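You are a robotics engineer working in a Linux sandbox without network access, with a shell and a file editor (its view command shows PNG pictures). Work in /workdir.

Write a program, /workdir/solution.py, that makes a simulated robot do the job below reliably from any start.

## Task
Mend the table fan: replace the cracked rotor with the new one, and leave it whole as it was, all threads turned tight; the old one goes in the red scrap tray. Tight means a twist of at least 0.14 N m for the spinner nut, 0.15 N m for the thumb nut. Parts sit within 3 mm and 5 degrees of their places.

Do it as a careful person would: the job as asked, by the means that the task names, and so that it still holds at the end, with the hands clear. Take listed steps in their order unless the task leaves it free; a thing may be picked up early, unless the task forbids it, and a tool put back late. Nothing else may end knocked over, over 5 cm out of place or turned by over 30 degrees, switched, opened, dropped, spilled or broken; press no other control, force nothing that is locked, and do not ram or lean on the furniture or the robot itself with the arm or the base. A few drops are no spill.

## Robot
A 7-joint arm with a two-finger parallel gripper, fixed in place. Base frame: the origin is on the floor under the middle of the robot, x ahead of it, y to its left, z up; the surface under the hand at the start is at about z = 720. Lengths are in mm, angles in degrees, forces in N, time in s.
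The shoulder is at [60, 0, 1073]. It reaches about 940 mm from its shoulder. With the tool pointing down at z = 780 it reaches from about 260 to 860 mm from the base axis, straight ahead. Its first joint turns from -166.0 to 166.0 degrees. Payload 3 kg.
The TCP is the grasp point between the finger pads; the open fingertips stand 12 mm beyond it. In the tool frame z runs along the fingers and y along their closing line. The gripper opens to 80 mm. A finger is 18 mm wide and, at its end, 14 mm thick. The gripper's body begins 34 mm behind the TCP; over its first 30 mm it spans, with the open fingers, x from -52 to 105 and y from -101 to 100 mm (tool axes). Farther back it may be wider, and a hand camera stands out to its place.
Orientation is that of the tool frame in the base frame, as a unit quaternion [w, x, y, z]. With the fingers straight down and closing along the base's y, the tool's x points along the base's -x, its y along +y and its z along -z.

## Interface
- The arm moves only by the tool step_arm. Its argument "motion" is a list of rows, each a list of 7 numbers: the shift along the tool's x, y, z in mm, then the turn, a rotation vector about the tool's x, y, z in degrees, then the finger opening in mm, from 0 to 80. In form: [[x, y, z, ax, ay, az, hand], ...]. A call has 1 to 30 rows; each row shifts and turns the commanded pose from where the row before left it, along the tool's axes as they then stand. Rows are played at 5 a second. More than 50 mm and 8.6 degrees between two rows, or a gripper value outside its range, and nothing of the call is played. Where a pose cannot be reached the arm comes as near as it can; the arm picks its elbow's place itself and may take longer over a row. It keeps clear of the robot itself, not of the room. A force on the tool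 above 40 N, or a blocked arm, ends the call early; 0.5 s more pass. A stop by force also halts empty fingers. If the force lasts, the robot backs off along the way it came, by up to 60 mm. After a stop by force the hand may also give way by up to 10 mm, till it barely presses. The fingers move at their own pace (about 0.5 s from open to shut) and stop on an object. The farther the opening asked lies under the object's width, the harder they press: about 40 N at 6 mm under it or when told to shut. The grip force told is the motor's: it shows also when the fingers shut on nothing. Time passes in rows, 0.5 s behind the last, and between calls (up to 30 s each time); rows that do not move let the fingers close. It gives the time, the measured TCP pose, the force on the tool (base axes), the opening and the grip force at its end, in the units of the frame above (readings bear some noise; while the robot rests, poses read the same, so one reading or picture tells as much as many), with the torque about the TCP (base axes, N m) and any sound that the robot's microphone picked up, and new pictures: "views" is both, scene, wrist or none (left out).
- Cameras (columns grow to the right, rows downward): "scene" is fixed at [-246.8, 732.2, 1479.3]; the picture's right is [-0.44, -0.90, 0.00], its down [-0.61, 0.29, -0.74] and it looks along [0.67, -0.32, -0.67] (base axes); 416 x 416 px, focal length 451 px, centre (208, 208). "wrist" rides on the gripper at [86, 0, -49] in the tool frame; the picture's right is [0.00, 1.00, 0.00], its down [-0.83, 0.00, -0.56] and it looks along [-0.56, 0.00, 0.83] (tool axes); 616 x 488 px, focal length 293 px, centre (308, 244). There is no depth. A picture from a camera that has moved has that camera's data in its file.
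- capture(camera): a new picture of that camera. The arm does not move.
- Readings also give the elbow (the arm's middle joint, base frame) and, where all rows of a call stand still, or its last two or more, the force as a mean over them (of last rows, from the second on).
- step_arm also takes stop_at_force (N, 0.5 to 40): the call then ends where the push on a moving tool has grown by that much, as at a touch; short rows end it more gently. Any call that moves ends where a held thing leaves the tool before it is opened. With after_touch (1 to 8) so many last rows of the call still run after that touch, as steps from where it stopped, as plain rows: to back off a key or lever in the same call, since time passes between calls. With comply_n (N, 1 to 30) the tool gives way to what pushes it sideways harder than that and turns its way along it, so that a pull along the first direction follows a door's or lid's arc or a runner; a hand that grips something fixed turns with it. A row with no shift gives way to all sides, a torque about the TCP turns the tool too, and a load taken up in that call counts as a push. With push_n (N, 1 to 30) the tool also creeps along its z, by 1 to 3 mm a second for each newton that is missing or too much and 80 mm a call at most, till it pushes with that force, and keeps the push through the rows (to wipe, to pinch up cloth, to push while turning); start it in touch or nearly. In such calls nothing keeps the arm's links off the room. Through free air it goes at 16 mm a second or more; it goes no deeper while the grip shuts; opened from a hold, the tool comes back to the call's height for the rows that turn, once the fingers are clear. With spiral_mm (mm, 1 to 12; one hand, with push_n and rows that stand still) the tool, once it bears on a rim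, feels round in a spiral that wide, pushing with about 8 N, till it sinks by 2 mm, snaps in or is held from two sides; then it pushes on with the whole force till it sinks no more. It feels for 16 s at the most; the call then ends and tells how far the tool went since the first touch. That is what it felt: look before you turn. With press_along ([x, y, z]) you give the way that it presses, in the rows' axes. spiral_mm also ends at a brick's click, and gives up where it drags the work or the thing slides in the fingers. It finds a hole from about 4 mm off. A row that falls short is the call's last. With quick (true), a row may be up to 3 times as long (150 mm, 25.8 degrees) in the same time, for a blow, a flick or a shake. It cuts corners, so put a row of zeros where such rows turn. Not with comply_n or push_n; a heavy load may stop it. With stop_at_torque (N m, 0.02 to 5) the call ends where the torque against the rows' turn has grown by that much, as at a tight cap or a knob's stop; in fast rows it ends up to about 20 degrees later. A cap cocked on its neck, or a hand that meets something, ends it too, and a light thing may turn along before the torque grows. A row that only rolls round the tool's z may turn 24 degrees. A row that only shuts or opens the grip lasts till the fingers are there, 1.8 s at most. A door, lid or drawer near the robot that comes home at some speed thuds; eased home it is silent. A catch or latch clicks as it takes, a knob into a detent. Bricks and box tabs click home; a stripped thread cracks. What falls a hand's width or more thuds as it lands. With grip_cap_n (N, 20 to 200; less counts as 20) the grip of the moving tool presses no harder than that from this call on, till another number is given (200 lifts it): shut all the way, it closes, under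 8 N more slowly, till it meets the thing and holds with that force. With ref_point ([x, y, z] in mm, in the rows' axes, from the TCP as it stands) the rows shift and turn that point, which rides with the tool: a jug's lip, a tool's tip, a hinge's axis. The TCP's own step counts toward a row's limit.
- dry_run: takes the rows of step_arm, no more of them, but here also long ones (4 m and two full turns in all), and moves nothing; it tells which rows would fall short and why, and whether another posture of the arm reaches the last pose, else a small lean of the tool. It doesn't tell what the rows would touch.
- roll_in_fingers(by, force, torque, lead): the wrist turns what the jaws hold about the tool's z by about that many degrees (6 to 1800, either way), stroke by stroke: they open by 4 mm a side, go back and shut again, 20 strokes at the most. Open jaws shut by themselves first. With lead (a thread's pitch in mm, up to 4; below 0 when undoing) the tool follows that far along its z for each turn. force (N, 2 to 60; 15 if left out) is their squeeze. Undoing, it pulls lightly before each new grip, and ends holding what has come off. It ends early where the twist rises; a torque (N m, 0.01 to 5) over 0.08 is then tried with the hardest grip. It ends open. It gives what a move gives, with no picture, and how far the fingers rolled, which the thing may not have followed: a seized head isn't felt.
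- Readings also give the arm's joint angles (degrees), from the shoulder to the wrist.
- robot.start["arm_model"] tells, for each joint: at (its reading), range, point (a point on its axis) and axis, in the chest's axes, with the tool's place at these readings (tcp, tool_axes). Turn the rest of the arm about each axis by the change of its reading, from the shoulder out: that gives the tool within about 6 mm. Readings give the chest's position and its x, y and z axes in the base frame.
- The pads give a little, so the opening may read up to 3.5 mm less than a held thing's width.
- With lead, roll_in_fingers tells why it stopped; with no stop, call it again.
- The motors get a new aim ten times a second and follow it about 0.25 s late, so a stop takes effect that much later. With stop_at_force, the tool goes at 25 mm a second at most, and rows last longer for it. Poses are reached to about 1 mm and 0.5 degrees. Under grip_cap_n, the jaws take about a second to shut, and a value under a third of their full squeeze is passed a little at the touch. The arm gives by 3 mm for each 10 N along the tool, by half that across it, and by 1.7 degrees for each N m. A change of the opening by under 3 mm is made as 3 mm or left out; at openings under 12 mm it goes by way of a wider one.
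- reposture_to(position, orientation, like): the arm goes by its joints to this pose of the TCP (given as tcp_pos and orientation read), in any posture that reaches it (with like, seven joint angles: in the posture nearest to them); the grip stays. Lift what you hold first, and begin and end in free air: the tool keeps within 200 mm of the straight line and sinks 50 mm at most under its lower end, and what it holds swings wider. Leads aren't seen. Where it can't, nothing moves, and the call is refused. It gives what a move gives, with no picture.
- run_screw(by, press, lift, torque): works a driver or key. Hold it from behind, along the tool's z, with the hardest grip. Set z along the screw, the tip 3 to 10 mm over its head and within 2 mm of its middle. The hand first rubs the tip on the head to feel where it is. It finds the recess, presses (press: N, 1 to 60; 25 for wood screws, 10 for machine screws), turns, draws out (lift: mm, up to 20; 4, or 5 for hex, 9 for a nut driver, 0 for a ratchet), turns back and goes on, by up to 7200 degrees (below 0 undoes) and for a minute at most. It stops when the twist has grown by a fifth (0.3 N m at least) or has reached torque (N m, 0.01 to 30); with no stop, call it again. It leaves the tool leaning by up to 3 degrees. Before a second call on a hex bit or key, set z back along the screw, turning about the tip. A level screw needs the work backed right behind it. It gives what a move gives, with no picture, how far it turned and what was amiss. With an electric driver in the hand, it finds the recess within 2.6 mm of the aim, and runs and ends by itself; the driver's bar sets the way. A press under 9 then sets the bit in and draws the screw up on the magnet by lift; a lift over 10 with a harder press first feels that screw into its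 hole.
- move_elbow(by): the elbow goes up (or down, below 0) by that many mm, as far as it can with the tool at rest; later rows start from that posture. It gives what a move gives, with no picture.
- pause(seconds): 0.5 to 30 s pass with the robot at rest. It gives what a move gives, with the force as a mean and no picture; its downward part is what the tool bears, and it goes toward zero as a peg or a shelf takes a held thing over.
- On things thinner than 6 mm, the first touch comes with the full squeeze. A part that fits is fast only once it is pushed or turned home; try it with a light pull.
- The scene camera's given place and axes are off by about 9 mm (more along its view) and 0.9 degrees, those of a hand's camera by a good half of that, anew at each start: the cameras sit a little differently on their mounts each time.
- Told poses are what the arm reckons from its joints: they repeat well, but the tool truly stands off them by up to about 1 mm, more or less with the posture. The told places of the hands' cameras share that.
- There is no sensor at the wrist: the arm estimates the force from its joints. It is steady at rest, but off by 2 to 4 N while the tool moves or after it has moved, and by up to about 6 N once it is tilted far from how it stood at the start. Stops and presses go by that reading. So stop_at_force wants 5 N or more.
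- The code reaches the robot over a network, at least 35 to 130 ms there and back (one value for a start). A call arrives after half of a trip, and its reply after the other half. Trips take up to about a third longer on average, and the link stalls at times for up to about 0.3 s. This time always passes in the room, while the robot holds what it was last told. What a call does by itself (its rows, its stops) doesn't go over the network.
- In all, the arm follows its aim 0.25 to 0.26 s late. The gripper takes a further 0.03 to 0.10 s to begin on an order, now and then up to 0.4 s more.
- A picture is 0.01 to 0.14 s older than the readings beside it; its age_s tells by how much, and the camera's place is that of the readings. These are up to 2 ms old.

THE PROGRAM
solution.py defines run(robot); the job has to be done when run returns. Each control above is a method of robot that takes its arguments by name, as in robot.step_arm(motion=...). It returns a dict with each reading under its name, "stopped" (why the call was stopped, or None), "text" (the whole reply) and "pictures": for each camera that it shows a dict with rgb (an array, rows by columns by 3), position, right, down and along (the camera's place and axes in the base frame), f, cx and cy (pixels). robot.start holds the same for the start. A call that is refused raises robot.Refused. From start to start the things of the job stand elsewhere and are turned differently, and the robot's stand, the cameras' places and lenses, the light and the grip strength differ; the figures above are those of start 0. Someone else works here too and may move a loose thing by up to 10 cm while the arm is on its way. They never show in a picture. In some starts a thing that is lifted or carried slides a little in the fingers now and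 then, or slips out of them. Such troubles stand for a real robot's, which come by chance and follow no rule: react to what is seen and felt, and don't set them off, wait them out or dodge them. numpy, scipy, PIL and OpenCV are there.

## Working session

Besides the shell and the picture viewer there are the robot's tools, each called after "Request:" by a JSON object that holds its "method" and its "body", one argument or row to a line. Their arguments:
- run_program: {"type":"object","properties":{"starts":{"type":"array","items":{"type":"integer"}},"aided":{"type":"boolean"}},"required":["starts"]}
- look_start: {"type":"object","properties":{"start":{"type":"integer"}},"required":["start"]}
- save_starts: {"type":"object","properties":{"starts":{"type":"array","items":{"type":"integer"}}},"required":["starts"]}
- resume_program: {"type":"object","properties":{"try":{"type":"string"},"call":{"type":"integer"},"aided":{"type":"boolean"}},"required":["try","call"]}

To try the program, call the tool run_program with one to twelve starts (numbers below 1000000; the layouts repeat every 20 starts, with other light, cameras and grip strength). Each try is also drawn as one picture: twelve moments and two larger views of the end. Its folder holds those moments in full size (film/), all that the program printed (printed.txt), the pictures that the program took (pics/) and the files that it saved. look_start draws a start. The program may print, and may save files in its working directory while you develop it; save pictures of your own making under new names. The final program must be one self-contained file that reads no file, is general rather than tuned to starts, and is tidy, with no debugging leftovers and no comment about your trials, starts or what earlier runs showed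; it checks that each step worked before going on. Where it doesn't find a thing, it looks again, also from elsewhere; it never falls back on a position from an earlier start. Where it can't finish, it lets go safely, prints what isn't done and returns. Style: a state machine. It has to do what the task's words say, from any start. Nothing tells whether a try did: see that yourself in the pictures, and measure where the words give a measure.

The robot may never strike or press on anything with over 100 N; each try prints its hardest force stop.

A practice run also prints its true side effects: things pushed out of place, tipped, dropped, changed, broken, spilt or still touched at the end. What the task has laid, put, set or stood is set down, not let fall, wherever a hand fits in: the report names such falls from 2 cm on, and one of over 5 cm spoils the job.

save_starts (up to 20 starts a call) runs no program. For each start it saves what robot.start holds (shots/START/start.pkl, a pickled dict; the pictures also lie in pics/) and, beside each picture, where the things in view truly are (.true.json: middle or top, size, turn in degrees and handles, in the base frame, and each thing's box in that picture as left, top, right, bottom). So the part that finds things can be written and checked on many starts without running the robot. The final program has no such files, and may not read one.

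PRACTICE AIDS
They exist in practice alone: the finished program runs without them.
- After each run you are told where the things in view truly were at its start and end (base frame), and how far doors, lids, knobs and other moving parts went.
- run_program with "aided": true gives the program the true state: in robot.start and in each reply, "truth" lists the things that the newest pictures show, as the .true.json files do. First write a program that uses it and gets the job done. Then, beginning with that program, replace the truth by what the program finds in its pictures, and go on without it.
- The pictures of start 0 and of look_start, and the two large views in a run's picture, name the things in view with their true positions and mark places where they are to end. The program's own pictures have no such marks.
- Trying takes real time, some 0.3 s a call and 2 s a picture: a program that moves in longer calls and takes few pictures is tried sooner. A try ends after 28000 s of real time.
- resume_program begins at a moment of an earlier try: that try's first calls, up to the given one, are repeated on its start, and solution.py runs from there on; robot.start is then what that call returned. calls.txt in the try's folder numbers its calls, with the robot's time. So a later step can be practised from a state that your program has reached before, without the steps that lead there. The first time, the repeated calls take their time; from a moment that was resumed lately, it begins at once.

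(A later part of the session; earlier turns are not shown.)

```bash
cd /workdir && ls && cat build.sh && wc -l src/*.py && cat src/d_job.py
```

```text
build.sh
dev
pics
runs
shots
solution.py
src
src_010
src_011
src_012
src_013
start0
tmp
#!/bin/sh
cd /workdir
if [ "$1" = final ]; then cat src/a_base.py src/b_arm.py src/c_table.py src/d_job.py > solution.py
else cat src/a_base.py src/b_arm.py src/c_table.py src/d_job.py dev/hook.py $1 > solution.py; fi
cat src/a_base.py src/b_arm.py src/c_table.py src/d_job.py > tmp/lib.py
python3 -m pyflakes tmp/lib.py 2>/dev/null; python3 -c "import ast;ast.parse(open('solution.py').read())"; wc -l tmp/lib.py
  594 src/a_base.py
   99 src/b_arm.py
  105 src/c_table.py
  807 src/d_job.py
 1605 total


# ----------------------------------------------------------------------- job

class Place(Enum):
    FAN = auto()        # in its seat; tight, if it has a thread
    THREAD = auto()     # somewhere along its thread
    LOOSE = auto()      # on the fan, free to be lifted
    HAND = auto()
    TABLE = auto()
    ASTRAY = auto()     # on the table, but perhaps toppled or too near the fan
    TRAY = auto()
    UNKNOWN = auto()


class State(Enum):
    SURVEY = auto()
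    CHOOSE = auto()
    UNSCREW = auto()
    PICK_UP = auto()
    SET_DOWN = auto()
    PUT_ON = auto()
    SCREW_ON = auto()
    TIGHTEN = auto()
    BACK_OFF = auto()
    FIND_FAN = auto()
    FIND_TRAY = auto()
    SEARCH = auto()
    RESCUE = auto()
    INSPECT = auto()
    GIVE_UP = auto()
    DONE = auto()


@dataclass(frozen=True)
class Thread:
    pitch: float
    travel: float       # from the seat up to where the part rests free
    stroke: float       # the widest roll that the fingers have room for
    strokes: int        # between two looks
    grip: float         # the TCP's height over the seat that such a roll needs
    tight: float        # N m

    @property
    def lead(self):
        """The way along the thread in one stroke."""
        return self.pitch * self.stroke / 360


@dataclass(eq=False)
class Part:
    name: str
    look: Look
    seat: np.ndarray    # its pose on the fan
    entry: float        # height over the seat where it is clear of its stud or shaft
    radius: float
    width: float        # between the fingers
    grip: float         # the TCP's height over its underside
    thread: Optional[Thread] = None
    place: Place = Place.FAN
    pose: Optional[np.ndarray] = None
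    hand_yaw: float = 45.0
    rescues: int = 0


NUT_THREAD = Thread(pitch=1.0, travel=6.0, stroke=96, strokes=3, grip=22.5, tight=0.15)
SPINNER_THREAD = Thread(pitch=1.25, travel=7.4, stroke=240, strokes=1, grip=17.0, tight=0.14)
EYELET_PRINT = 125 * radial(np.array([-5, 5, 115, 125, 235, 245.0]))
CALIBRATION_VIEWS = ((0, 0, 145, -110), (20, 60, 120, -40), (20, -60, 120, 30), (0, 0, 85, 120), (70, 50, 70, 40))
SLIDES = [raised(ORIGIN, -slide) for slide in (0, 5)]      # how a part may shift in the fingers
SWINGS = [np.array([0, 0, 0, 0, swing, 0.0]) for swing in range(-24, 25, 6)]
CLEARANCE = 15.0        # over the tallest thing below, for fast moves
SEARCH_HEIGHT = 300.0   # over the table; clear of all that stands on it
LEANS = (-28, 46)       # how far the hand can lean back and forward with its fingertips at the table
TIGHTENING_TWIST = 0.3  # N m
MOST_SETBACKS = 6       # for one errand


class Job:
    """A state machine that works through the errands (part, where it is to go)."""

    def __init__(self, robot):
        self.arm = Arm(robot)
        self.nuts = [Part("thumb nut", NUT_LOOK, upright(STUD_CIRCLE * radial(angle), NUT_SEAT, angle),
                          9, 11, 21, 16, NUT_THREAD) for angle in (120.0, 240.0, 0.0)]
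        self.grille = Part("grille", GRILLE_LOOK, ORIGIN, 13, 115, 42, 38)
        self.spinner = Part("spinner nut", SPINNER_LOOK, raised(ORIGIN, -9), 11, 16, 31, 17, SPINNER_THREAD)
        self.old_rotor = Part("cracked rotor", OLD_ROTOR_LOOK, raised(ORIGIN, -47), 49, 88, 42, 38)
        self.new_rotor = Part("new rotor", NEW_ROTOR_LOOK, raised(ORIGIN, -47), 49, 88, 42, 38, place=Place.TABLE)
        self.parts = [*self.nuts, self.grille, self.spinner, self.old_rotor, self.new_rotor]
        self.errands = ([(part, Place.TABLE) for part in (*self.nuts, self.grille, self.spinner)]
                        + [(self.old_rotor, Place.TRAY)]
                        + [(part, Place.FAN) for part in (self.new_rotor, self.spinner, self.grille, *self.nuts)])
        self.fan = self.tray = self.table = self.held = None
        self.rim_z = TABLE_Z + RIM_HEIGHT
        self.blocked = []
        self.fan_lost = self.tray_lost = False
        self.errands_left = len(self.errands)
        self.setbacks = 0
        self.trouble = None

    def run(self):
        state = State.SURVEY
        while state is not State.DONE:
            try:
                state = getattr(self, state.name.lower())()
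            except (Trouble, self.arm.robot.Refused) as trouble:
                self.setbacks, self.trouble = self.setbacks + 1, trouble
                if isinstance(trouble, Slipped):
                    self.part.place, self.part.pose = Place.UNKNOWN, self.arm.pose
                state = State.BACK_OFF if self.setbacks <= MOST_SETBACKS else State.GIVE_UP

    # ------------------------------------------------------------- geometry

    @property
    def part(self):
        return self.errands[0][0]

    @property
    def table_z(self):
        return self.rim_z - RIM_HEIGHT

    @property
    def cruise_z(self):
        """The TCP's height at which the fingers and what they hold clear the fan."""
        below = -self.held[2] + 4 if self.arm.carried_width else 14
        return self.rim_z + FAN_TOP + CLEARANCE + below

    def seat(self, part, rise=0.0):
        pose = compose(self.fan, part.seat)
        return upright(pose, pose[2] + rise, pose[5])

    def yaw_on_fan(self, part):
        """The hand's yaw at a part's seat. At a nut the fingers close along the rim."""
        seat = self.seat(part)
        if part in self.nuts:
            return nearest(seat[5], mid_roll(seat), 180)
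        if part is self.grille:
            return nearest(seat[5] - (self.held[5] if part.place is Place.HAND else 60), mid_roll(seat), 120)
        return mid_roll(seat)

    def hand_for(self, goal, yaw):
        """The hand's pose, at this yaw, that brings the held part to the goal."""
        return compose(np.r_[goal[:5], yaw + self.held[5]], invert(self.held))

    def mark_table(self, apart_from):
        discs = [(part.pose, part.radius) for part in self.parts
                 if part.place in (Place.TABLE, Place.ASTRAY) and part is not apart_from]
        self.table.mark(self.fan, self.tray, discs + self.blocked)
        return discs + self.blocked

    # --------------------------------------------------------------- looking

    def look_out(self, direction):
        """A wide view of the table."""
        self.arm.travel(upright(SHOULDER + 420 * radial(direction)[:2], TABLE_Z + 430, direction), 0)
        return self.arm.look()

    def look_down_on(self, place, z):
        """A view of a place from the robot's side of it."""
        reach = np.clip(apart(place, SHOULDER) - 30, 340, EASY_REACH - 60)
        over = SHOULDER + reach * radial(bearing(place))[:2]
        self.arm.travel(upright(over, z, bearing(place)), self.cruise_z)
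        return self.look()

    def look(self):
        """A view in which the held part's place in the fingers is measured anew."""
        view = self.arm.look()
        if not self.arm.carried_width:
            return view
        part = self.part
        spread = (0.4, 0.2, 4, 0, 0, 0) if part.thread else (3, 1, 4, 3, 3, 5)
        for slips in (SLIDES,) if part.thread else (SLIDES, SWINGS):
            guesses = [compose(slip, self.held) for slip in slips]
            pose, share = best(fit(view, part.look.outline, g, spread, view.hand, (16, 8, 4, 2)) for g in guesses)
            if share > 0.5:
                self.held = pose
                break
        for hull in ROTOR_HULLS if part.look.period else ():
            view.mask(compose(view.hand, self.held), hull)
        return view

    def follow_fan(self):
        """A view in which the fan's pose is measured anew. An open fan shows its yaw only from well above."""
        if self.grille.place in (Place.LOOSE, Place.UNKNOWN):
            return self.look()
        closed, veiled = self.grille.place is Place.FAN, self.grille.place is Place.HAND
        above = self.arm.pose[2] > self.rim_z + FAN_TOP + CLEARANCE
        spread = (3, 3, 0.7, 0.25, 0.25, 2 if closed or (above and not veiled) else 0)
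        for _ in range(3):
            view = self.look()
            pose, share = fit(view, grille_outline if closed else housing_outline,
                              upright(self.fan, self.rim_z, self.fan[5]), spread)
            if share > (0.33 if veiled else 0.5):
                self.fan = pose
                return view
        self.fan_lost = True
        raise Trouble("the fan is not seen where it was")

    def follow(self, part):
        """A view in which a part is measured that stands near where it was."""
        spread = (4, 4, 0.4, 0, 0, 0 if part.thread else 3)
        for _ in range(2):
            view = self.look()
            pose, share = fit(view, part.look.outline, part.pose, spread, reaches=(12, 6, 3, 2))
            if share > 0.5:
                part.pose = pose
                return view
        part.place = Place.UNKNOWN
        raise Trouble(f"the {part.name} is not seen where it was")

    def rise_on_thread(self, part):
        """How far a threaded part stands over its seat. A nut's shift along the rim is a turn of the fan."""
        for _ in range(2):
            view, seat = self.follow_fan(), self.seat(part)
            if part is self.spinner:
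                seat[5] = view.hand[5]
            pose, share = best(fit(view, part.look.outline, raised(ORIGIN, rise), (0.25, 2, 4, 0, 0, 0), seat)
                               for rise in (0, 3, 6))
            if share > 0.45:
                if part in self.nuts:
                    self.fan[5] += np.degrees(pose[1] / STUD_CIRCLE)
                return pose[2]
            self.arm.rise(self.cruise_z)
        part.place, part.pose = Place.UNKNOWN, self.seat(part)
        raise Trouble(f"the {part.name} is not seen on its thread")

    def find_stud(self, nut, view):
        """Move a nut's seat to its stud, on which the grille has some play."""
        seat = np.r_[self.seat(nut)[:5], view.hand[5]]
        pose, share = fit(view, stud_outline, ORIGIN, (1.5, 1.5, 0, 0, 0, 0), seat, (5, 3, 2))
        if share > 0.6:
            nut.seat[:2] = relative(self.fan, compose(seat, 0.6 * pose))[:2]

    def seek(self, look, near, z, span):
        """The pose of a thing near a place, looking from two heights."""
        for height in (60, 180):
            found = find(self.look_down_on(near, self.cruise_z + height), look, near, z, span)
            if found:
                return found[0]
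        raise Trouble("a thing is not seen anywhere near its place")

    # ---------------------------------------------------------------- threads

    def hover(self, part, yaw, opening):
        """Bring the open fingers over a part on the fan."""
        self.arm.rise(self.cruise_z)
        self.arm.opening = opening
        self.arm.travel(upright(self.seat(part), self.cruise_z, yaw), self.cruise_z)
        view = self.follow_fan()
        self.arm.travel(upright(self.seat(part), self.cruise_z, yaw), self.cruise_z)
        return view

    def straddle(self, part, height, turned):
        """Put the open fingers to either side of a threaded part.

        A small offset is left as it is: each grip draws the loose fan to the
        fingers' middle, and chasing it would walk the fan across the table.
        """
        yaw = self.yaw_on_fan(part) + turned
        if apart(self.arm.pose, self.seat(part)) > 5 or self.arm.pose[2] > self.seat(part, 45)[2]:
            self.hover(part, yaw, part.width + 8)
        target = upright(self.seat(part), self.seat(part, height)[2], yaw)
        for _ in range(2):
            off = target - self.arm.pose
            if np.hypot(*off[:2]) < 1.5:
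                off[:2] = 0
            if np.linalg.norm(off[:3]) < 1.2 and abs(off[5]) < 4:
                break
            if not self.arm.feel(self.arm.pose + off, 5, 10):
                raise Trouble(f"the fingers met something beside the {part.name}")

    def spin(self, part, way, rise):
        """A few light, quick strokes: on for way 1, off for -1. Tells whether they ran freely."""
        thread, shut, wide = part.thread, part.width - 6, part.width + 8
        angle = way * thread.stroke
        if part.place is not Place.HAND:
            self.straddle(part, max(thread.grip + rise / 3, part.grip + rise), angle / 2)
        self.arm.carried_width, part.place = None, Place.THREAD
        stroke = still(shut) + roll(angle, shut, way * thread.lead) + still(wide) + roll(-angle, wide)
        free = self.arm.play(stroke * thread.strokes, **({"stop_at_torque": 0.25} if way > 0 else {}))
        if not free:
            self.arm.grip(wide)
        return free

    def wrench(self, part, way):
        """One short, slow stroke with a deep, hard grip.

        Gives the twist at its end, which is what the wrist's reading loses as the
        fingers open. A stop lets the twist go, so a short roll takes it up again.
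        """
        self.straddle(part, part.grip + 2, way * 22)
        self.close_on(part)
        part.place = Place.THREAD
        limit = TIGHTENING_TWIST if way > 0 else 2 * TIGHTENING_TWIST
        self.arm.play(roll(way * 40, 0, step=4), stop_at_torque=limit)
        if "torque" in (self.arm.stopped or ""):
            self.arm.play(roll(way * 9, 0, step=3))
        loaded = self.arm.twist
        self.arm.grip(part.width + 8)
        twist = way * (loaded - self.arm.twist)
        self.straddle(part, part.thread.grip, 0)
        return twist

    # ------------------------------------------------------------ stray parts

    def stooped(self, place, yaw, lean):
        """The hand's pose with its fingertips at the table, leaning about their closing line."""
        return np.r_[place[:2], self.table_z + 17, lean * radial(yaw + 90)[:2], yaw]

    def ease_to(self, *poses):
        for pose in poses:
            self.arm.feel(pose, 5, 12)
            if np.linalg.norm(self.arm.pose - pose) > 5:
                raise Trouble("the hand has no room to lean")

    def stoop(self, pose):
        """Come down to a low pose along the fingers."""
        behind = compose(pose, raised(ORIGIN, 110))
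        self.arm.travel(upright(behind, self.cruise_z, pose[5]), self.cruise_z)
        self.ease_to(behind, pose)

    def straighten(self):
        self.ease_to(compose(self.arm.pose, raised(ORIGIN, 110)))
        self.arm.go(upright(self.arm.pose, self.cruise_z, self.arm.pose[5]))

    def close_on(self, part, play=3.5):
        self.arm.grip(0)
        if abs(self.arm.width - part.width) > play:
< truncated lines 355-524 >
...t.pose = self.seat(part, thread.travel)

    def reach_onto_fan(self, part):
        view = self.hover(part, self.yaw_on_fan(part), part.width + 16)
        if part.place is Place.FAN:
            part.pose = self.seat(part)
        if part.look.period:
            found = find(view, part.look, part.pose, part.pose[2], 10, loose=3)
            if not found:
                raise Trouble(f"the {part.name} is not seen on the shaft")
            part.pose = found[0]
        if not self.arm.feel(upright(part.pose, part.pose[2] + part.grip, self.arm.pose[5]), 5, 10):
            raise Trouble(f"the fingers met something beside the {part.name}")
        self.follow(part)

    def reach_onto_table(self, part):
        def grip_pose(height):
            return leaning(upright(part.pose, part.pose[2] + height, yaw))

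        arm = self.arm
        self.mark_table(part)
        far = apart(part.pose, SHOULDER) > EASY_REACH + 25
        yaw = bearing(part.pose) if far else self.table.hand_yaw(part.pose, part.hand_yaw)
        arm.rise(self.cruise_z)
        arm.opening = part.width + 18
        arm.travel(grip_pose(self.cruise_z - part.pose[2]), self.cruise_z)
        views = [self.follow(part)]
        arm.go(grip_pose(70))
        views.append(self.follow(part))
        if not arm.feel(grip_pose(part.grip), 5, 10):
            raise Trouble(f"the fingers met something beside the {part.name}")
        views.append(self.follow(part))
        part.pose, _ = fit(views, part.look.outline, part.pose, (3, 3, 1, 0, 0, 0), reaches=(3,))
        if apart(grip_pose(part.grip), arm.pose) > 1.2:
            arm.feel(grip_pose(part.grip), 5, 10)

    def lift_from_table(self, part):
        """Draw a part out from under the fan's lugs, if it lies that near."""
        lacking = FAN_RADIUS + part.radius + 5 - apart(part.pose, self.fan)
        if lacking > 0:
            away = lacking * unit((part.pose - self.fan)[:2])
            self.arm.feel(self.arm.pose + np.r_[away, 35, 0, 0, 0], 5, 10)

    def lift_off(self, part):
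        """Lift a part off its stud or shaft; put it back if the fan would come along."""
        arm, start = self.arm, self.arm.pose
        free = arm.feel(raised(start, 5), 1.5, 7)
        if free and part.thread:
            outline = grille_outline if part in self.nuts else housing_outline
            fan, share = fit(arm.look(), outline, self.fan, (4, 4, 5, 2, 2, 2), reaches=(12, 6, 3, 2))
            free = share > 0.55 and compose(fan, part.seat)[2] < self.seat(part, 2.5)[2]
        if free and arm.feel(raised(start, part.entry + 6), 5, 10):
            return
        arm.feel(start)
        arm.grip(part.width + 8)
        part.place = Place.THREAD if part.thread else Place.FAN
        raise Trouble(f"the {part.name} does not come off")

    def set_down(self):
        """Stand the held part on the table or in the tray."""
        (part, goal), arm = self.errands[0], self.arm
        spot, yaw = self.spot_in_tray() if goal is Place.TRAY else self.spot_on_table(part)
        arm.travel(self.hand_for(raised(spot, self.cruise_z + self.held[2] - spot[2]), yaw), self.cruise_z)
        arm.go(self.hand_for(raised(spot, 55), yaw))
        view = self.look()
        if goal is Place.TRAY and fit(view, tray_outline, self.tray, (2, 2, 0.5, 0, 0, 1))[1] < 0.6:
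            self.tray_lost = True
            raise Trouble("the tray is not seen where it was")
        arm.feel(self.hand_for(raised(spot, 7), yaw), 5, 8)
        for _ in range(2):
            arm.feel(self.hand_for(raised(spot, -5), yaw), 1.5)
            self.look()
            pose = compose(arm.pose, self.held)
            if pose[2] < spot[2] + 3 + part.radius * np.radians(tilt_of(spot)):
                break
        else:
            self.blocked.append((spot, 20))
            raise Trouble(f"the {part.name} met something on its way down")
        arm.grip(part.width + 14)
        part.place, part.hand_yaw = goal, yaw
        part.pose = upright(pose, spot[2], pose[5])
        arm.rise(spot[2] + 90)
        self.follow(part)
        return State.CHOOSE

    def spot_on_table(self, part):
        discs = self.mark_table(part)
        if part in self.nuts and self.grille.place is Place.FAN:
            kept_free = self.table.spot(self.grille.radius, self.fan), self.grille.radius
            self.table.mark(self.fan, self.tray, discs + [kept_free])
        spot = upright(self.table.spot(part.radius, self.seat(part)), self.table_z)
        low_print = points_of(self.held, EYELET_PRINT) if part is self.grille else FINGER_PRINT
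        return spot, self.table.hand_yaw(spot, self.arm.pose[5], low_print)

    def spot_in_tray(self):
        inward = np.clip(apart(self.tray, SHOULDER) - EASY_REACH, 0, 8) * radial(bearing(self.tray))
        spot = upright(self.tray[:3] - inward, self.table_z + TRAY_FLOOR)
        self.table.mark(self.fan, self.tray, [])
        return leaning(spot), self.table.hand_yaw(spot, bearing(spot))

    def put_on(self):
        """Lower the held part over its studs or shaft."""
        def aim(rise):
            turned = part.thread.stroke / 2 if part.thread else 0
            return self.hand_for(self.seat(part, rise), self.yaw_on_fan(part) + turned)

        def gap():
            self.look()
            return compose(arm.pose, self.held)[2] - self.seat(part, rest)[2]

        def start_over(reason):
            self.errands.insert(0, (part, Place.TABLE))
            raise Trouble(f"the {part.name} {reason}")

        part, arm = self.part, self.arm
        rest = part.thread.travel if part.thread else 0
        high = self.cruise_z + self.held[2] - self.seat(part)[2]
        arm.travel(aim(high), self.cruise_z)
        view = self.follow_fan()
        if tilt_of(self.held) > 5:
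            start_over("sits askew in the fingers")
        if part in self.nuts:
            self.find_stud(part, view)
        arm.travel(aim(high), self.cruise_z)
        above = part.entry + (12 if part is self.grille else 6)
        if not arm.feel(aim(above), 5, 8):
            raise Trouble(f"the {part.name} met something over the fan")
        for _ in range(6):
            (self.look if part in self.nuts else self.follow_fan)()
            off = aim(above) - arm.pose
            if np.hypot(*off[:2]) < 0.35 and (part is not self.grille or abs(off[5]) < 0.2):
                break
            arm.feel(aim(above))
        arm.feel(aim(rest - 2), 1.5 if part.thread else 2, 6)
        if gap() > 1.3:
            arm.feel(aim(rest - 2), 1.5, 6)
            if gap() > 1.3:
                arm.play(still(0) * 2, push_n=6, spiral_mm=3)
                arm.feel(raised(arm.pose, -2 - max(gap(), 0)), 2, 6)
                if gap() > 1.5:
                    start_over("does not go down")
        if part.thread:
            return State.SCREW_ON
        arm.grip(part.width + 16)
        part.place, part.pose = Place.UNKNOWN, compose(arm.pose, self.held)
        arm.rise(self.cruise_z)
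        if not self.locate_on_fan(part) or part.place is not Place.FAN:
            start_over("is not in its seat")
        return State.CHOOSE

    def screw_on(self):
        part, thread = self.part, self.part.thread
        if part.place is not Place.HAND:
            self.straddle(part, thread.travel + part.grip + 2, thread.stroke / 2)
        rises = [thread.travel if part.place is Place.HAND else self.rise_on_thread(part)]
        while True:
            free = self.spin(part, 1, rises[-1])
            rises.append(self.rise_on_thread(part))
            if rises[-1] < (0.4 if free else 1.2) or max(rises[-3:]) < 1.2:
                return State.TIGHTEN
            if len(rises) > 5 and rises[-1] > rises[-6] - 0.8:
                part.place = Place.LOOSE if rises[-1] > thread.travel - 1 else Place.THREAD
                raise Trouble(f"the {part.name} does not go down its thread")

    def tighten(self):
        """Wrench a part till two of three strokes show its twist, with a margin for the reading's noise."""
        part, twists = self.part, []
        for _ in range(20):
            twists.append(self.wrench(part, 1))
            seated = self.rise_on_thread(part) < 1.5
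            if seated and sum(twist > part.thread.tight + 0.1 for twist in twists[-3:]) > 1:
                part.place = Place.FAN
                return State.CHOOSE
        raise Trouble(f"the {part.name} does not come tight")

    def back_off(self):
        """Let go of what is not carried, and go up."""
        arm = self.arm
        if not arm.carried_width and arm.opening < arm.width + 2 and self.errands:
            arm.grip(self.part.width + 8)
        if arm.pose[2] < self.cruise_z - 3:
            arm.feel(raised(arm.pose, min(25, self.cruise_z - arm.pose[2])), 5, 15)
            arm.rise(self.cruise_z)
        return State.CHOOSE

    def find_fan(self):
        look = GRILLE_LOOK if self.grille.place is Place.FAN else HOUSING_LOOK
        fan = self.seek(look, self.fan, self.rim_z, 130)
        self.fan, self.fan_lost = np.r_[fan[:5], nearest(fan[5], self.fan[5], 120)], False
        return State.CHOOSE

    def find_tray(self):
        self.tray, self.tray_lost = self.seek(TRAY_LOOK, self.tray, self.table_z, 130), False
        return State.CHOOSE

    def locate_on_fan(self, part):
        """Look whether a part lies on or over its seat, and note how."""
        view, seat = self.follow_fan(), self.seat(part)
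        if part.thread:
            spread, tries = (1, 1, 3, 0, 0, 0), [raised(seat, rise) for rise in (0, 3, 6)]
            fits = [fit(view, part.look.outline, pose, spread) for pose in tries]
        else:
            tries = [rough for rise in (0, part.entry) for rough in scan(view, part.look, seat, seat[2] + rise, 10)[:1]]
            fits = [refine(view, part.look, rough, loose=8) for rough in tries]
            fits.append(fit(view, part.look.outline, np.r_[seat[:5], part.pose[5]], (2, 2, 4, 2, 2, 2)))
        pose, share = best(fits)
        if share < 0.6 or apart(pose, seat) > 12:
            return False
        seated = (apart(pose, seat) < 2.5 and abs(pose[2] - seat[2]) < 1.8 and tilt_of(pose) < 1.5
                  and (part is not self.grille or abs(wrap(pose[5] - seat[5], 120)) < 3))
        part.pose = pose
        part.place = Place.THREAD if part.thread else Place.FAN if seated else Place.LOOSE
        return True

    def search(self):
        """Look for a part that is not where it was: on the fan, on the table, in the tray."""
        part = self.part
        self.arm.opening = 60.0
        last = part.pose
        if apart(last, self.seat(part)) < 40:
            self.arm.travel(upright(self.seat(part), self.cruise_z, self.yaw_on_fan(part)), self.cruise_z)
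            if self.locate_on_fan(part):
                return State.CHOOSE
        for near in self.table.lookouts(last):
            view = self.look_down_on(near, self.table_z + SEARCH_HEIGHT)
            for pose in find(view, part.look, near, self.table_z, 180, 0.7 if part.thread else 0.6, loose=4):
                if self.truly_there(part, pose):
                    off_tray = abs(relative(self.tray, pose)[:2]).max()
                    in_tray = off_tray < TRAY_SIDE / 2 - part.radius + 10
                    part.place = (Place.ASTRAY if part.thread else
                                  Place.TRAY if in_tray and part is self.old_rotor else Place.TABLE)
                    part.pose = upright(pose, pose[2], nearest(pose[5], last[5], 120 if part is self.grille else 360))
                    return State.CHOOSE
        raise Trouble(f"the {part.name} is not in sight")

    def truly_there(self, part, pose):
        """Whether a find is no other part, and keeps its place when it is seen from aside."""
        others = [other.pose for other in self.parts if other.place in (Place.TABLE, Place.ASTRAY) and other.thread]
        if apart(pose, self.fan) < FAN_RADIUS - 20 or any(apart(pose, other) < 12 for other in others):
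            return False
        agreeing = 0
        for aside in (90, -90, 0):
            view = self.look_down_on(pose[:3] + aside * radial(bearing(pose) + 90), self.table_z + SEARCH_HEIGHT)
            seen, share = refine(view, part.look, pose)
            agreeing += share > 0.6 and apart(seen, pose) < 4
        return agreeing > 1

    def rescue(self):
        """Bring a stray nut to an open spot, out from beside the fan, or a quarter turn nearer to upright."""
        part, arm = self.part, self.arm
        self.mark_table(part)
        arm.opening = part.width + 18
        lean = np.interp(apart(part.pose, self.fan) - FAN_RADIUS, (5, 60), (LEANS[0], 0))
        tilt = 0 if lean else self.examine(part)
        if not lean and not tilt:
            part.place = Place.TABLE
            return State.CHOOSE
        part.rescues += 1
        if part.rescues > MOST_SETBACKS:
            raise Trouble(f"the {part.name} does not come to stand free and upright")
        if lean:
            yaw = nearest(heading(self.fan - part.pose), mid_roll(part.pose), 360)
        elif tilt < 180:
            yaw = self.table.roomier_yaw(part.pose, part.pose[5])
        else:
            yaw = arm.pose[5]
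        leans = LEANS if abs(wrap(yaw - part.pose[5])) < 90 else LEANS[::-1]
        spot = upright(self.table.spot(105, self.fan), self.table_z)
        part.place = Place.UNKNOWN
        self.stoop(self.stooped(part.pose, yaw, lean))
        self.close_on(part, 14 if lean else 3.5)
        self.straighten()
        self.stoop(self.stooped(spot, self.table.roomier_yaw(spot, bearing(spot) + 90, LEAN_PRINT), lean))
        part.pose = spot
        arm.grip(part.width + 12)
        if tilt:
            self.tip_up(part, leans)
        self.straighten()
        return State.SEARCH

    def inspect(self):
        """A last look at the closed fan, with the hand clear of it."""
        self.arm.rise(self.cruise_z)
        self.arm.opening = 80.0
        self.arm.travel(upright(self.fan, self.rim_z + 170, bearing(self.fan)), self.cruise_z)
        if support(self.follow_fan(), seated_nuts_outline, self.fan) < 0.4:
            raise Trouble("the thumb nuts are not seen in their seats")
        print("The fan has its new rotor and is closed tight; the cracked rotor lies in the tray.")
        return State.DONE

    def give_up(self):
        """Set down what is held, leave the hand clear, and tell what is left."""
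        reason, left = self.trouble, list(self.errands)
        for step in (self.back_off, self.put_aside, self.back_off):
            with suppress(Trouble, self.arm.robot.Refused):
                step()
        print(f"Stopped, because {reason}. Not done:")
        for part, goal in left:
            print(f"- the {part.name} is still to go to the {goal.name.lower()}")
        return State.DONE

    def put_aside(self):
        if self.arm.carried_width:
            self.errands[0] = self.part, Place.TABLE
            self.set_down()


def run(robot):
    Job(robot).run()
```

```bash
cd /workdir && cat src/a_base.py
```

```text
"""Mend the table fan: swap its cracked rotor for the new one and close it up tight.

All parts are found with the wrist camera, by fitting their known outlines to the
edges in a picture. A pose is (x, y, z, tilt about x, tilt about y, yaw) in mm and
degrees. A part's origin is the middle of its underside; the fan's is the middle of
its housing's rim, with x toward a stud; the hand's is the TCP, with z up along the
fingers and x the way the camera looks.
"""
from contextlib import suppress
from dataclasses import dataclass
from enum import Enum, auto
from typing import Callable, Optional

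import cv2
import numpy as np
from scipy.ndimage import map_coordinates
from scipy.optimize import least_squares
from scipy.spatial.transform import Rotation

# The robot.
SHOULDER = np.array([60.0, 0.0])
TABLE_Z = 720.0         # as told; measured when the camera is calibrated
EASY_REACH = 770.0      # from the shoulder's axis, with the fingers upright at the table
FINGER_TIP = 9.9        # where the pads are seen to end beyond the TCP

# The fan.
RIM_HEIGHT = 135.0      # housing's rim over the table
FAN_RADIUS = 130.0      # over its lugs and pivots
FAN_TOP = 40.0          # grille's knob over the rim
STUD_CIRCLE = 114.0
NUT_SEAT = 4.5          # over the rim
TRAY_FLOOR = 4.0
TRAY_SIDE = 222.0

UP = np.array([0.0, 0.0, 1.0])
ORIGIN = np.zeros(6)
FLIP = np.diag([-1.0, 1.0, -1.0])   # between the hand's axes and the tool's


class Trouble(Exception):
    """A step cannot be finished."""


class Slipped(Trouble):
    """The part has left the fingers."""


# --------------------------------------------------------------------- poses

def unit(v):
    return v / np.maximum(np.linalg.norm(v, axis=-1, keepdims=True), 1e-9)


def radial(degrees):
    a = np.radians(degrees)
    return np.stack([np.cos(a), np.sin(a), np.zeros_like(a)], -1)


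def wrap(angle, period=360.0):
    return (angle + period / 2) % period - period / 2


def nearest(angle, to, period):
    return to + wrap(angle - to, period)


def heading(v):
    return np.degrees(np.arctan2(v[1], v[0]))


def bearing(place):
    return heading(place[:2] - SHOULDER)


def apart(a, b):
    return np.linalg.norm(np.asarray(a)[..., :2] - np.asarray(b)[..., :2], axis=-1)


def upright(place, z, yaw=0.0):
    return np.array([place[0], place[1], z, 0.0, 0.0, yaw])


def raised(pose, dz):
    return pose + [0, 0, dz, 0, 0, 0]


def tilt_of(pose):
    return np.hypot(pose[3], pose[4])


def turn(yaw):
    c, s = np.cos(np.radians(yaw)), np.sin(np.radians(yaw))
    return np.array([[c, -s, 0], [s, c, 0], [0, 0, 1]])


def axes_of(pose):
    return cv2.Rodrigues(np.radians([pose[3], pose[4], 0.0]))[0] @ turn(pose[5])


def pose_of(origin, axes, near_yaw):
    yaw = heading([axes[0, 0] + axes[1, 1], axes[1, 0] - axes[0, 1]])
    tilt = Rotation.from_matrix(axes @ turn(-yaw)).as_rotvec(degrees=True)
    return np.r_[origin, tilt[:2], nearest(yaw, near_yaw, 360)]


def points_of(pose, points):
    return pose[:3] + np.asarray(points) @ axes_of(pose).T


def compose(a, b):
    return pose_of(points_of(a, b[:3]), axes_of(a) @ axes_of(b), a[5] + b[5])


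def invert(pose):
    back = axes_of(pose).T
    return pose_of(-back @ pose[:3], back, -pose[5])


def relative(frame, pose):
    return compose(invert(frame), pose)


# ------------------------------------------------------------------ outlines
# An outline is a function of the eye's place in the part's axes. It gives a list
# of (points, tangents, cue): the cue falls from the left of a tangent to its right.

CUES = {
    "white": (0.0, 0.3, 0.7),
    "light": (0.33, 0.34, 0.33),
    "dark": (-0.33, -0.34, -0.33),
    "black": (-1.2, -0.5, 0.0),
    "teal": (-1.0, 0.5, 0.5),
    "red": (0.7, -0.7, 0.0),
    "yellow": (0.1, 0.9, -0.8),
}


def arc(radius, z, angles, cue, centre=(0, 0, 0), way=1):
    out = radial(angles)
    points = centre + out * np.reshape(radius, (-1, 1)) + UP * np.reshape(z, (-1, 1))
    return points, way * np.cross(UP, out), cue


def line(a, b, count, cue, way=1):
    a, b = np.asarray(a, float), np.asarray(b, float)
    return np.linspace(a, b, count), np.tile(way * unit(b - a), (count, 1)), cue


def rod(eye, points, tangents, radius, cue):
    side = radius * unit(np.cross(tangents, eye - points))
    return np.r_[points + side, points - side], np.r_[tangents, -tangents], cue


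def near_side(eye, radius):
    """Middle and half width, in degrees, of the side of an upright cylinder that the eye sees."""
    return heading(eye), np.degrees(np.arccos(min(1.0, radius / np.hypot(*eye[:2]))))


def flanks(eye, radius, low, high, cue):
    middle, half = near_side(eye, radius)
    feet = [(way, radius * radial(middle + way * half)) for way in (1, -1)]
    return [line(foot + UP * low, foot + UP * high, 6, cue, way) for way, foot in feet]


def rim_angles(eye):
    """Angles round the rim between the studs, and where its outer wall faces the eye."""
    angles = np.arange(0.0, 360.0, 3.0)
    angles = angles[abs(wrap(angles, 120)) > 9]
    return angles, radial(angles) @ eye > 101


def grille_rim(eye):
    angles, wall = rim_angles(eye)
    return [arc(np.where(wall, 101.4, 101.8), np.where(wall, -0.7, 5.65), angles, "white")]


def grille_outline(eye):
    spokes = np.arange(24) * 15.0
    out = radial(spokes)
    steep = out[apart(out * 85, eye) < 1.1 * eye[2]]
    edges = grille_rim(eye) + [rod(eye, *arc(59.8, 19.55, spokes + 7.5, "")[:2], 1.24, "white")]
    for wires, radii, z70, slope in ((steep, (89, 85, 81), 21.95, -0.641),
                                     (out, (70, 66, 54, 48), 19.05, -0.055)):
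        points = np.concatenate([wires * r + UP * (z70 + slope * (r - 70)) for r in radii])
        edges.append(rod(eye, points, np.tile(unit(wires + UP * slope), (len(radii), 1)), 1.28, "white"))
    return edges


def eyelet_outline(eye):
    edges = []
    for angle in (0.0, 120.0, 240.0):
        centre = STUD_CIRCLE * radial(angle)
        round_it = angle + np.linspace(-110, 110, 15)
        wall = radial(round_it) @ (eye - centre) > 11
        edges.append(arc(11.0, np.where(wall, 0.0, 4.0), round_it, "white", centre))
    return edges


def housing_outline(eye):
    angles, wall = rim_angles(eye)
    edges = [arc(100.3, 0, angles[~wall], "teal"), arc(100.3, 0, angles[wall], "light"),
             arc(95.3, 0, np.arange(0.0, 360.0, 3.0), "light", way=-1)]
    return edges + lug_outline(eye)


def lug_outline(eye):
    edges = []
    for out in radial(np.array([0.0, 120.0, 240.0])):
        for way in (1, -1):
            side = way * np.cross(UP, out)
            inner, z = (109, -7.5) if eye @ side > 9 else (104, -2.0)
            ends = [out * r + side * 9.15 + UP * z for r in (inner, 115)]
            points, tangents, cue = line(*ends, 12, "teal", -way)
            edges.append((points + 1.4 * unit(np.cross(tangents, eye - points)), tangents, cue))
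    return edges


def nut_outline(eye):
    middle, half = near_side(eye, 11.0)
    shoulders = np.r_[np.linspace(45, half, 4), np.linspace(-half, -45, 4)]
    return flanks(eye, 11.0, 5, 14, "dark") + [
        arc(11.0, 15.0, middle + np.linspace(half, 360 - half, 25), "dark"),
        arc(11.0, 4.3, middle + shoulders, "dark"),
        arc(8.5, 0.0, middle + np.linspace(-35, 35, 9), "dark"),
        arc(3.05, 14.45, np.arange(0.0, 360.0, 20.0), "dark")]


def seated_nuts_outline(eye):
    seats = STUD_CIRCLE * radial(np.array([0.0, 120.0, 240.0])) + UP * NUT_SEAT
    return [(points + seat, tangents, cue) for seat in seats
            for points, tangents, cue in nut_outline(eye - seat)]


def stud_outline(eye):
    """The end of a stud, from its nut's seat."""
    middle, half = near_side(eye, 3.0)
    return flanks(eye, 3.0, 3.5, 6.0, "dark") + [arc(3.0, 6.5, middle + np.linspace(half, 360 - half, 15), "dark")]


def spinner_outline(eye):
    middle, half = near_side(eye, 15.4)
    return flanks(eye, 15.4, 1, 11, "black") + [
        arc(15.4, 0.25, middle + np.linspace(-half, half, 31), "black"),
        arc(15.1, 15.6, middle + np.linspace(135, 225, 15), "dark")]


def lying_outline(profile, bores, tilt):
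    """Silhouette and bore of a turned part that rests with its top tipped toward -x.

    profile and bores are lists of (radius, height over the part's middle).
    """
    axes = axes_of([0, 0, 0, 0, -tilt, 0])
    angles = np.arange(0.0, 360.0, 15.0)
    radii = np.repeat(profile, len(angles), 0)[:, 0]
    skin = np.concatenate([arc(radius, z, angles, "")[0] for radius, z in profile]) @ axes.T
    middle = -UP * skin[:, 2].min()

    def outline(eye):
        sights = skin + middle - eye
        hull = cv2.convexHull(np.float32(sights[:, :2] / sights[:, 2:]), returnPoints=False).ravel()
        edges = []
        for a, b in zip(hull, np.roll(hull, -1)):
            step = skin[b] - skin[a]
            count = int(np.linalg.norm(step) / 2.5) + 1
            if not 1 < abs(radii[a] - radii[b]) < 5:        # the hull bridges a shoulder
                edges += [(skin[a] + step * (k + 0.5) / count, unit(step)) for k in range(count)]
        for radius, z in bores:
            if np.sign(z) * unit(eye) @ axes[:, 2] > 0.35:
                points, tangents, _ = arc(radius, z, angles[::2], "", way=np.sign(z))
                edges += zip(points @ axes.T, tangents @ axes.T)
        points, tangents = np.transpose(edges, (1, 0, 2))
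        return [(points + middle, tangents, "dark")]
    return outline


BLADE = np.array([[36.3, -22.6, 4.1], [59.2, -30.2, 4.0], [69.8, -27.3, 5.4],
                  [84.1, -10.8, 10.0], [87.2, 2.5, 13.2], [83.2, 16.0, 16.9],
                  [69.7, 27.5, 21.5], [62.2, 26.9, 22.9], [40.5, 13.5, 23.0]])

ROTOR_HULLS = [np.r_[BLADE * [1.05, 1.1, 1], [[12, -16, 2], [12, 16, 24]]] @ turn(72 * k).T for k in range(5)]
ROTOR_HULLS.append(np.concatenate([23 * radial(np.arange(12) * 30.0) + UP * z for z in (0, 38)]))


def rotor_outline(cue):
    steps = np.diff(BLADE, axis=0)
    points = np.concatenate([BLADE[:-1] + share * steps for share in (0.25, 0.5, 0.75)])
    tangents = np.tile(unit(steps), (3, 1))
    points, tangents = (np.concatenate([v @ turn(72 * k).T for k in range(5)]) for v in (points, tangents))

    def outline(eye):
        at_hub_top = points + (eye - points) * ((34 - points[:, 2]) / (eye[2] - points[:, 2]))[:, None]
        seen = apart(at_hub_top, ORIGIN) > 24
        return [(points[seen], tangents[seen], cue), arc(4.25, 37.3, np.arange(0.0, 360.0, 15.0), "dark")]
    return outline


def tray_outline(eye):
    edges = []
    for out in radial(np.arange(4) * 90.0):
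        wall = eye @ out > 108 + 0.07 * eye[2]
        middle = out * 108 + UP * 1.7 if wall else out * 110.5 + UP * 33.5
        side = 90 * np.cross(UP, out)
        edges.append(line(middle - side, middle + side, 20, "red"))
    return edges


def pad_outline(opening):
    def outline(_eye):
        edges = []
        for way in (1, -1):
            y = way * (opening / 2 + np.array([2.5, 7.5, 9.35]))
            edges.append(line((-9, y[0], -FINGER_TIP), (-9, y[1], -FINGER_TIP), 8, "dark", -way))
            edges.append(line((-9, y[2], -7), (-9, y[2], 4), 8, "dark", -way))
        return edges
    return outline


# A blot is a rough top view for the first search: 1 where the cue is high, -1 where it is low.

def band(r, low, high):
    return ((r >= low) & (r < high)).astype(float)


def disc_blot(radius):
    return lambda r, _a: band(r, 0, radius) - band(r, radius + 8, radius + 14)


def grille_blot(r, _a):
    return band(r, 94, 102) - band(r, 84, 91) - band(r, 105, 111)


def housing_blot(r, _a):
    return band(r, 88, 99) - band(r, 102, 112)


def rotor_blot(r, a):
    off = abs(wrap(a, 72))
    return (band(r, 0, 20) + band(r, 40, 80) * (band(off, 0, 16) - band(off, 29, 37))
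            - band(r, 93, 101) / 2)


def tray_blot(r, a):
    depth = r * np.cos(np.radians(wrap(a, 90)))
    return band(depth, 90, 108) - band(depth, 115, 133)


@dataclass(frozen=True)
class Look:
    """What a thing looks like."""
    outline: Callable
    blot: Callable
    cue: str
    level: float        # height of the blot over the thing's origin
    size: float         # half width of the blot
    period: float = 0   # the turn that repeats the blot; 0 for a round one
    lying: tuple = ()   # (tilt, outline) for each way that a small part can come to rest


NUT_SHAPE = [(8.5, -7.5), (11.0, -3.2), (11.0, 7.5)], [(3.05, 7.2), (3.05, -7.2)]
SPINNER_SHAPE = [(15.4, -9.0), (15.4, 6.4), (0.1, 9.4)], [(4.0, -9.0)]
NUT_LOOK = Look(nut_outline, disc_blot(10), "dark", 8, 26,
                lying=tuple((tilt, lying_outline(*NUT_SHAPE, tilt)) for tilt in (0, 60, 90, 180)))
SPINNER_LOOK = Look(spinner_outline, disc_blot(15), "dark", 9, 30,
                    lying=tuple((tilt, lying_outline(*SPINNER_SHAPE, tilt)) for tilt in (0, 90, 169, 180)))
GRILLE_LOOK = Look(grille_outline, grille_blot, "white", 4, 112)
HOUSING_LOOK = Look(housing_outline, housing_blot, "teal", 0, 112)
NEW_ROTOR_LOOK = Look(rotor_outline("white"), rotor_blot, "white", 14, 102, 72)
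OLD_ROTOR_LOOK = Look(rotor_outline("yellow"), rotor_blot, "yellow", 14, 102, 72)
TRAY_LOOK = Look(tray_outline, tray_blot, "red", 28, 170, 90)


# -------------------------------------------------------------------- vision

FINGER_HULL = np.array([[-10, -1, -11], [-10, 16, -11], [10, -1, -11], [10, -1, 9],
                        [-10, -1, 9], [10, 24, 34], [-11, 44, 34], [-11, 18, 8]], float)
PALM_HULL = np.array([[x, y, 34] for x in (-22, 52) for y in (-100, 100)], float)


class View:
    """A wrist picture, with the hand's pose and the camera's corrected place."""

    def __init__(self, picture, hand, opening, mount):
        self.hand, self.opening = hand, opening
        self.image = cv2.GaussianBlur(picture["rgb"].astype(np.float32), (0, 0), 0.7)
        self.focal = picture["f"]
        self.centre = np.array([picture["cx"], picture["cy"]]) - 0.5
        self.told_eye = np.array(picture["position"], float)
        self.told_axes = np.array([picture["right"], picture["down"], picture["along"]], float).T
        self.cues = {}
        self.remount(mount)
        self.mask_fingers()

    def remount(self, mount):
        self.eye = self.told_eye + self.told_axes @ mount[:3]
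        self.axes = self.told_axes @ cv2.Rodrigues(np.radians(mount[3:]))[0]

    def mask_fingers(self):
        self.clear = np.zeros(self.image.shape[:2], np.uint8)
        self.clear[3:-3, 3:-3] = 1
        self.mask(self.hand, PALM_HULL)
        for way in (1, -1):
            self.mask(self.hand, (FINGER_HULL + [0, self.opening / 2, 0]) * [1, way, 1])

    def mask(self, pose, hull):
        """Leave out what lies behind a convex body."""
        corners = np.round(self.project(points_of(pose, hull))).astype(np.int32)
        cv2.fillConvexPoly(self.clear, cv2.convexHull(corners), 0)

    def project(self, points):
        p = (points - self.eye) @ self.axes
        return p[..., :2] / np.maximum(p[..., 2:], 1e-3) * self.focal + self.centre

    def shows(self, pixels):
        index = np.clip(np.round(pixels), 0, np.array(self.clear.shape[::-1]) - 1).astype(int)
        return self.clear[index[..., 1], index[..., 0]] > 0

    def cue(self, name):
        if name not in self.cues:
            self.cues[name] = self.image @ np.array(CUES[name], np.float32)
        return self.cues[name]

    def from_above(self, xs, ys, z):
        """Log colours on a level grid (rows along y), and where they are seen."""
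        x, y = np.meshgrid(xs, ys)
        pixels = np.clip(self.project(np.dstack([x, y, np.full_like(x, z)])), -9, 9999).astype(np.float32)
        colours = cv2.remap(self.image, pixels[..., 0], pixels[..., 1], cv2.INTER_LINEAR)
        return np.log(colours + 8), self.shows(pixels)


class Edges:
    """The picture's edges next to an outline, sought up to reach pixels to each side."""

    def __init__(self, view, outline, pose, reach, behind_fingers=False):
        self.view, self.scale = view, max(reach / 4, 0.5)
        axes = axes_of(pose)
        steps = np.arange(-reach - 1, reach + 1.01, 0.5)
        found = []
        for points, tangents, cue in outline((view.eye - pose[:3]) @ axes):
            world = pose[:3] + points @ axes.T
            at = view.project(world)
            along = unit(view.project(world + 0.1 * tangents @ axes.T) - at)
            seen = view.shows(at) | behind_fingers
            at, across = at[seen], np.c_[-along[:, 1], along[:, 0]][seen]
            probes = at[:, None] + across[:, None] * steps[:, None]
            values = map_coordinates(view.cue(cue), [probes[..., 1], probes[..., 0]], order=1, mode="nearest")
            fall = values[:, :-2] - values[:, 2:]
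            before, here, after = fall[:, :-2], fall[:, 1:-1], fall[:, 2:]
            peak = (here >= before) & (here > after) & (view.shows(probes[:, 2:-2]) | behind_fingers)
            merit = peak * np.sqrt(np.maximum(here, 0)) * (1 - 0.4 * (steps[2:-2] / reach) ** 2)
            best = np.arange(len(at)), merit.argmax(1)
            bend = np.minimum(before[best] - 2 * here[best] + after[best], -1e-6)
            shift = steps[2:-2][best[1]] + np.clip(0.25 * (before[best] - after[best]) / bend, -0.5, 0.5)
            weight = (merit[best] > 0) * np.clip((here[best] - 2) / 8, 0, 1)
            found.append((points[seen], at + across * shift[:, None], across, weight))
        self.points, self.pixels, self.across, self.weight = (np.concatenate(c) for c in zip(*found))

    def misses(self, pose):
        return ((self.view.project(points_of(pose, self.points)) - self.pixels) * self.across).sum(1)

    def costs(self, pose):
        """Robust residuals. Neighbouring points err alike, so all count as a dozen."""
        miss = self.misses(pose) / self.scale
        return np.sign(miss) * np.sqrt(self.weight * np.log1p(miss ** 2) * 12 / max(len(miss), 12))

    def support(self, pose):
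        """The share of the outline in view that lies on an edge."""
        return np.sum((self.weight > 0.3) & (abs(self.misses(pose)) < 1.5)) / max(len(self.weight), 20)


def support(view, outline, pose):
    return Edges(view, outline, pose, 2).support(pose)


def fit(view, outline, guess, spread, frame=ORIGIN, reaches=(8, 4, 2)):
    """Pose (in frame) that lays the outline on the picture's edges, and its support.

    spread tells how far each number may be off the guess; 0 holds it. For a
    thing that stood still, view may be a list of views.
    """
    views, spread = view if isinstance(view, list) else [view], np.array(spread, float)
    free = spread > 0
    pose = guess.copy()

    def costs(values):
        pose[free] = values
        placed = compose(frame, pose)
        return np.concatenate([edges.costs(placed) for edges in sights] + [(values - guess[free]) / spread[free]])

    for reach in reaches:
        sights = [Edges(each, outline, compose(frame, pose), reach) for each in views]
        pose[free] = least_squares(costs, pose[free], max_nfev=12).x
    return pose, np.mean([edges.support(compose(frame, pose)) for edges in sights])


def best(fits):
    return max(fits, key=lambda pose_and_support: pose_and_support[1])


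def attitude(view, look, place):
    """How a small part lies at a place: its pose, the support, and its tilt."""
    return best((*fit(view, outline, upright(place, place[2], yaw), (4, 4, 0.4, 0, 0, 30 if tilt % 180 else 0)), tilt)
                for tilt, outline in look.lying for yaw in range(0, 360, 45 if tilt % 180 else 360))


def blot_cue(colours, name):
    red, green, blue = np.moveaxis(colours, -1, 0)
    return {"white": lambda: colours.min(-1), "dark": lambda: -colours.max(-1),
            "teal": lambda: green - red, "red": lambda: red - green,
            "yellow": lambda: 2 * green - red / 2 - blue}[name]()


def scan(view, look, near, z, span):
    """Rough poses, best first, for a thing standing at height z within span of a place."""
    step = 2.0 if look.size < 150 else 4.0
    inner, outer = int(look.size / step), int((span + look.size) / step)
    offsets = np.arange(-outer, outer + 1) * step
    colours, seen = view.from_above(near[0] + offsets, near[1] + offsets, z + look.level)
    if not seen.any():
        return []
    values, seen = (blot_cue(colours, look.cue) * seen).astype(np.float32), seen.astype(np.float32)
    x, y = np.meshgrid(*[np.arange(-inner, inner + 1) * step] * 2)
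    yaws = np.arange(0.0, look.period or 1, 6.0)
    scores = []
    for yaw in yaws:
        blot = look.blot(np.hypot(x, y), heading([x, y]) - yaw)
        means, cover = [], 1.0
        for side in (np.maximum(blot, 0), np.maximum(-blot, 0)):
            side = (side / side.sum()).astype(np.float32)
            share = cv2.matchTemplate(seen, side, cv2.TM_CCORR)
            means.append(cv2.matchTemplate(values, side, cv2.TM_CCORR) / np.maximum(share, 1e-3))
            cover = np.minimum(cover, share)
        scores.append((means[0] - means[1]) * np.clip(2.5 * cover - 0.5, 0, 1))
    score, best_yaw = np.max(scores, 0), yaws[np.argmax(scores, 0)]
    poses = []
    for _ in range(8 if look.lying else 4):
        row, col = np.unravel_index(score.argmax(), score.shape)
        if score[row, col] < 0.08:
            break
        poses.append(upright(near[:2] + offsets[[col + inner, row + inner]], z, best_yaw[row, col]))
        cv2.circle(score, (int(col), int(row)), 8, 0, -1)
    return poses


def best_turn(view, outline, pose, turns):
    poses = [pose + [0, 0, 0, 0, 0, angle] for angle in turns]
    return max(poses, key=lambda p: support(view, outline, p))


def refine(view, look, rough, loose=1.0, studs=eyelet_outline):
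    """Exact pose from a rough one. loose widens the play in height and tilt."""
    if look.lying:
        return attitude(view, look, rough)[:2]
    spread = (10, 10, 0.7 * loose, 0.25 * loose, 0.25 * loose, 4 if look.period else 0)
    if look is GRILLE_LOOK:
        rough, _ = fit(view, grille_rim, rough, spread, reaches=(14, 8, 4))
        rough = best_turn(view, grille_outline, rough, np.arange(0, 15, 1.0))
        pose, share = fit(view, grille_outline, rough, spread[:5] + (2,), reaches=(4, 3, 2))
        return best_turn(view, studs, pose, np.arange(0, 120, 15)), share
    if look is HOUSING_LOOK:
        rough, _ = fit(view, housing_outline, rough, spread, reaches=(12, 6))
        rough = best_turn(view, lug_outline, rough, np.arange(0, 120, 1.0))
        spread = spread[:5] + (2,)
    return fit(view, look.outline, rough, spread, reaches=(12, 6, 3, 2))


def find(view, look, near, z, span, least=0.6, **options):
    """Poses of the things of this look that rest at height z, best first."""
    fits = [refine(view, look, rough, **options) for rough in scan(view, look, near, z, span)]
    return [pose for pose, share in sorted(fits, key=lambda f: -f[1]) if share > least]


def calibrate(views, grilles):
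    """The camera's offset on its mount and the fan's pose, from the grille's fitted poses."""
    marks = 100 * radial(np.arange(4) * 90.0)
    sights = [(points_of(pose, marks) - view.eye) @ view.axes for view, pose in zip(views, grilles)]
    pads = []

    def costs(values):
        mount, fan = values[:6], values[6:]
        parts = [mount / [5, 5, 5, 1, 1, 1], fan[3:5] / 0.15, [(fan[2] - TABLE_Z - RIM_HEIGHT) / 2]]
        for view, sight in zip(views, sights):
            view.remount(mount)
            parts.append((view.eye + sight @ view.axes.T - points_of(fan, marks)).ravel() / 0.35)
        return np.concatenate(parts + [0.6 * edges.costs(edges.view.hand) for edges in pads])

    values = least_squares(costs, np.r_[ORIGIN, grilles[0]]).x
    for reach in (8, 3) if len(views) > 2 else ():
        costs(values)
        pads = [Edges(view, pad_outline(view.opening), view.hand, reach, True) for view in views]
        values = least_squares(costs, values).x
    error = 0.35 * np.std(costs(values)[9:9 + marks.size * len(views)])
    for view in views:
        view.mask_fingers()
    return values[:6], values[6:], error
```

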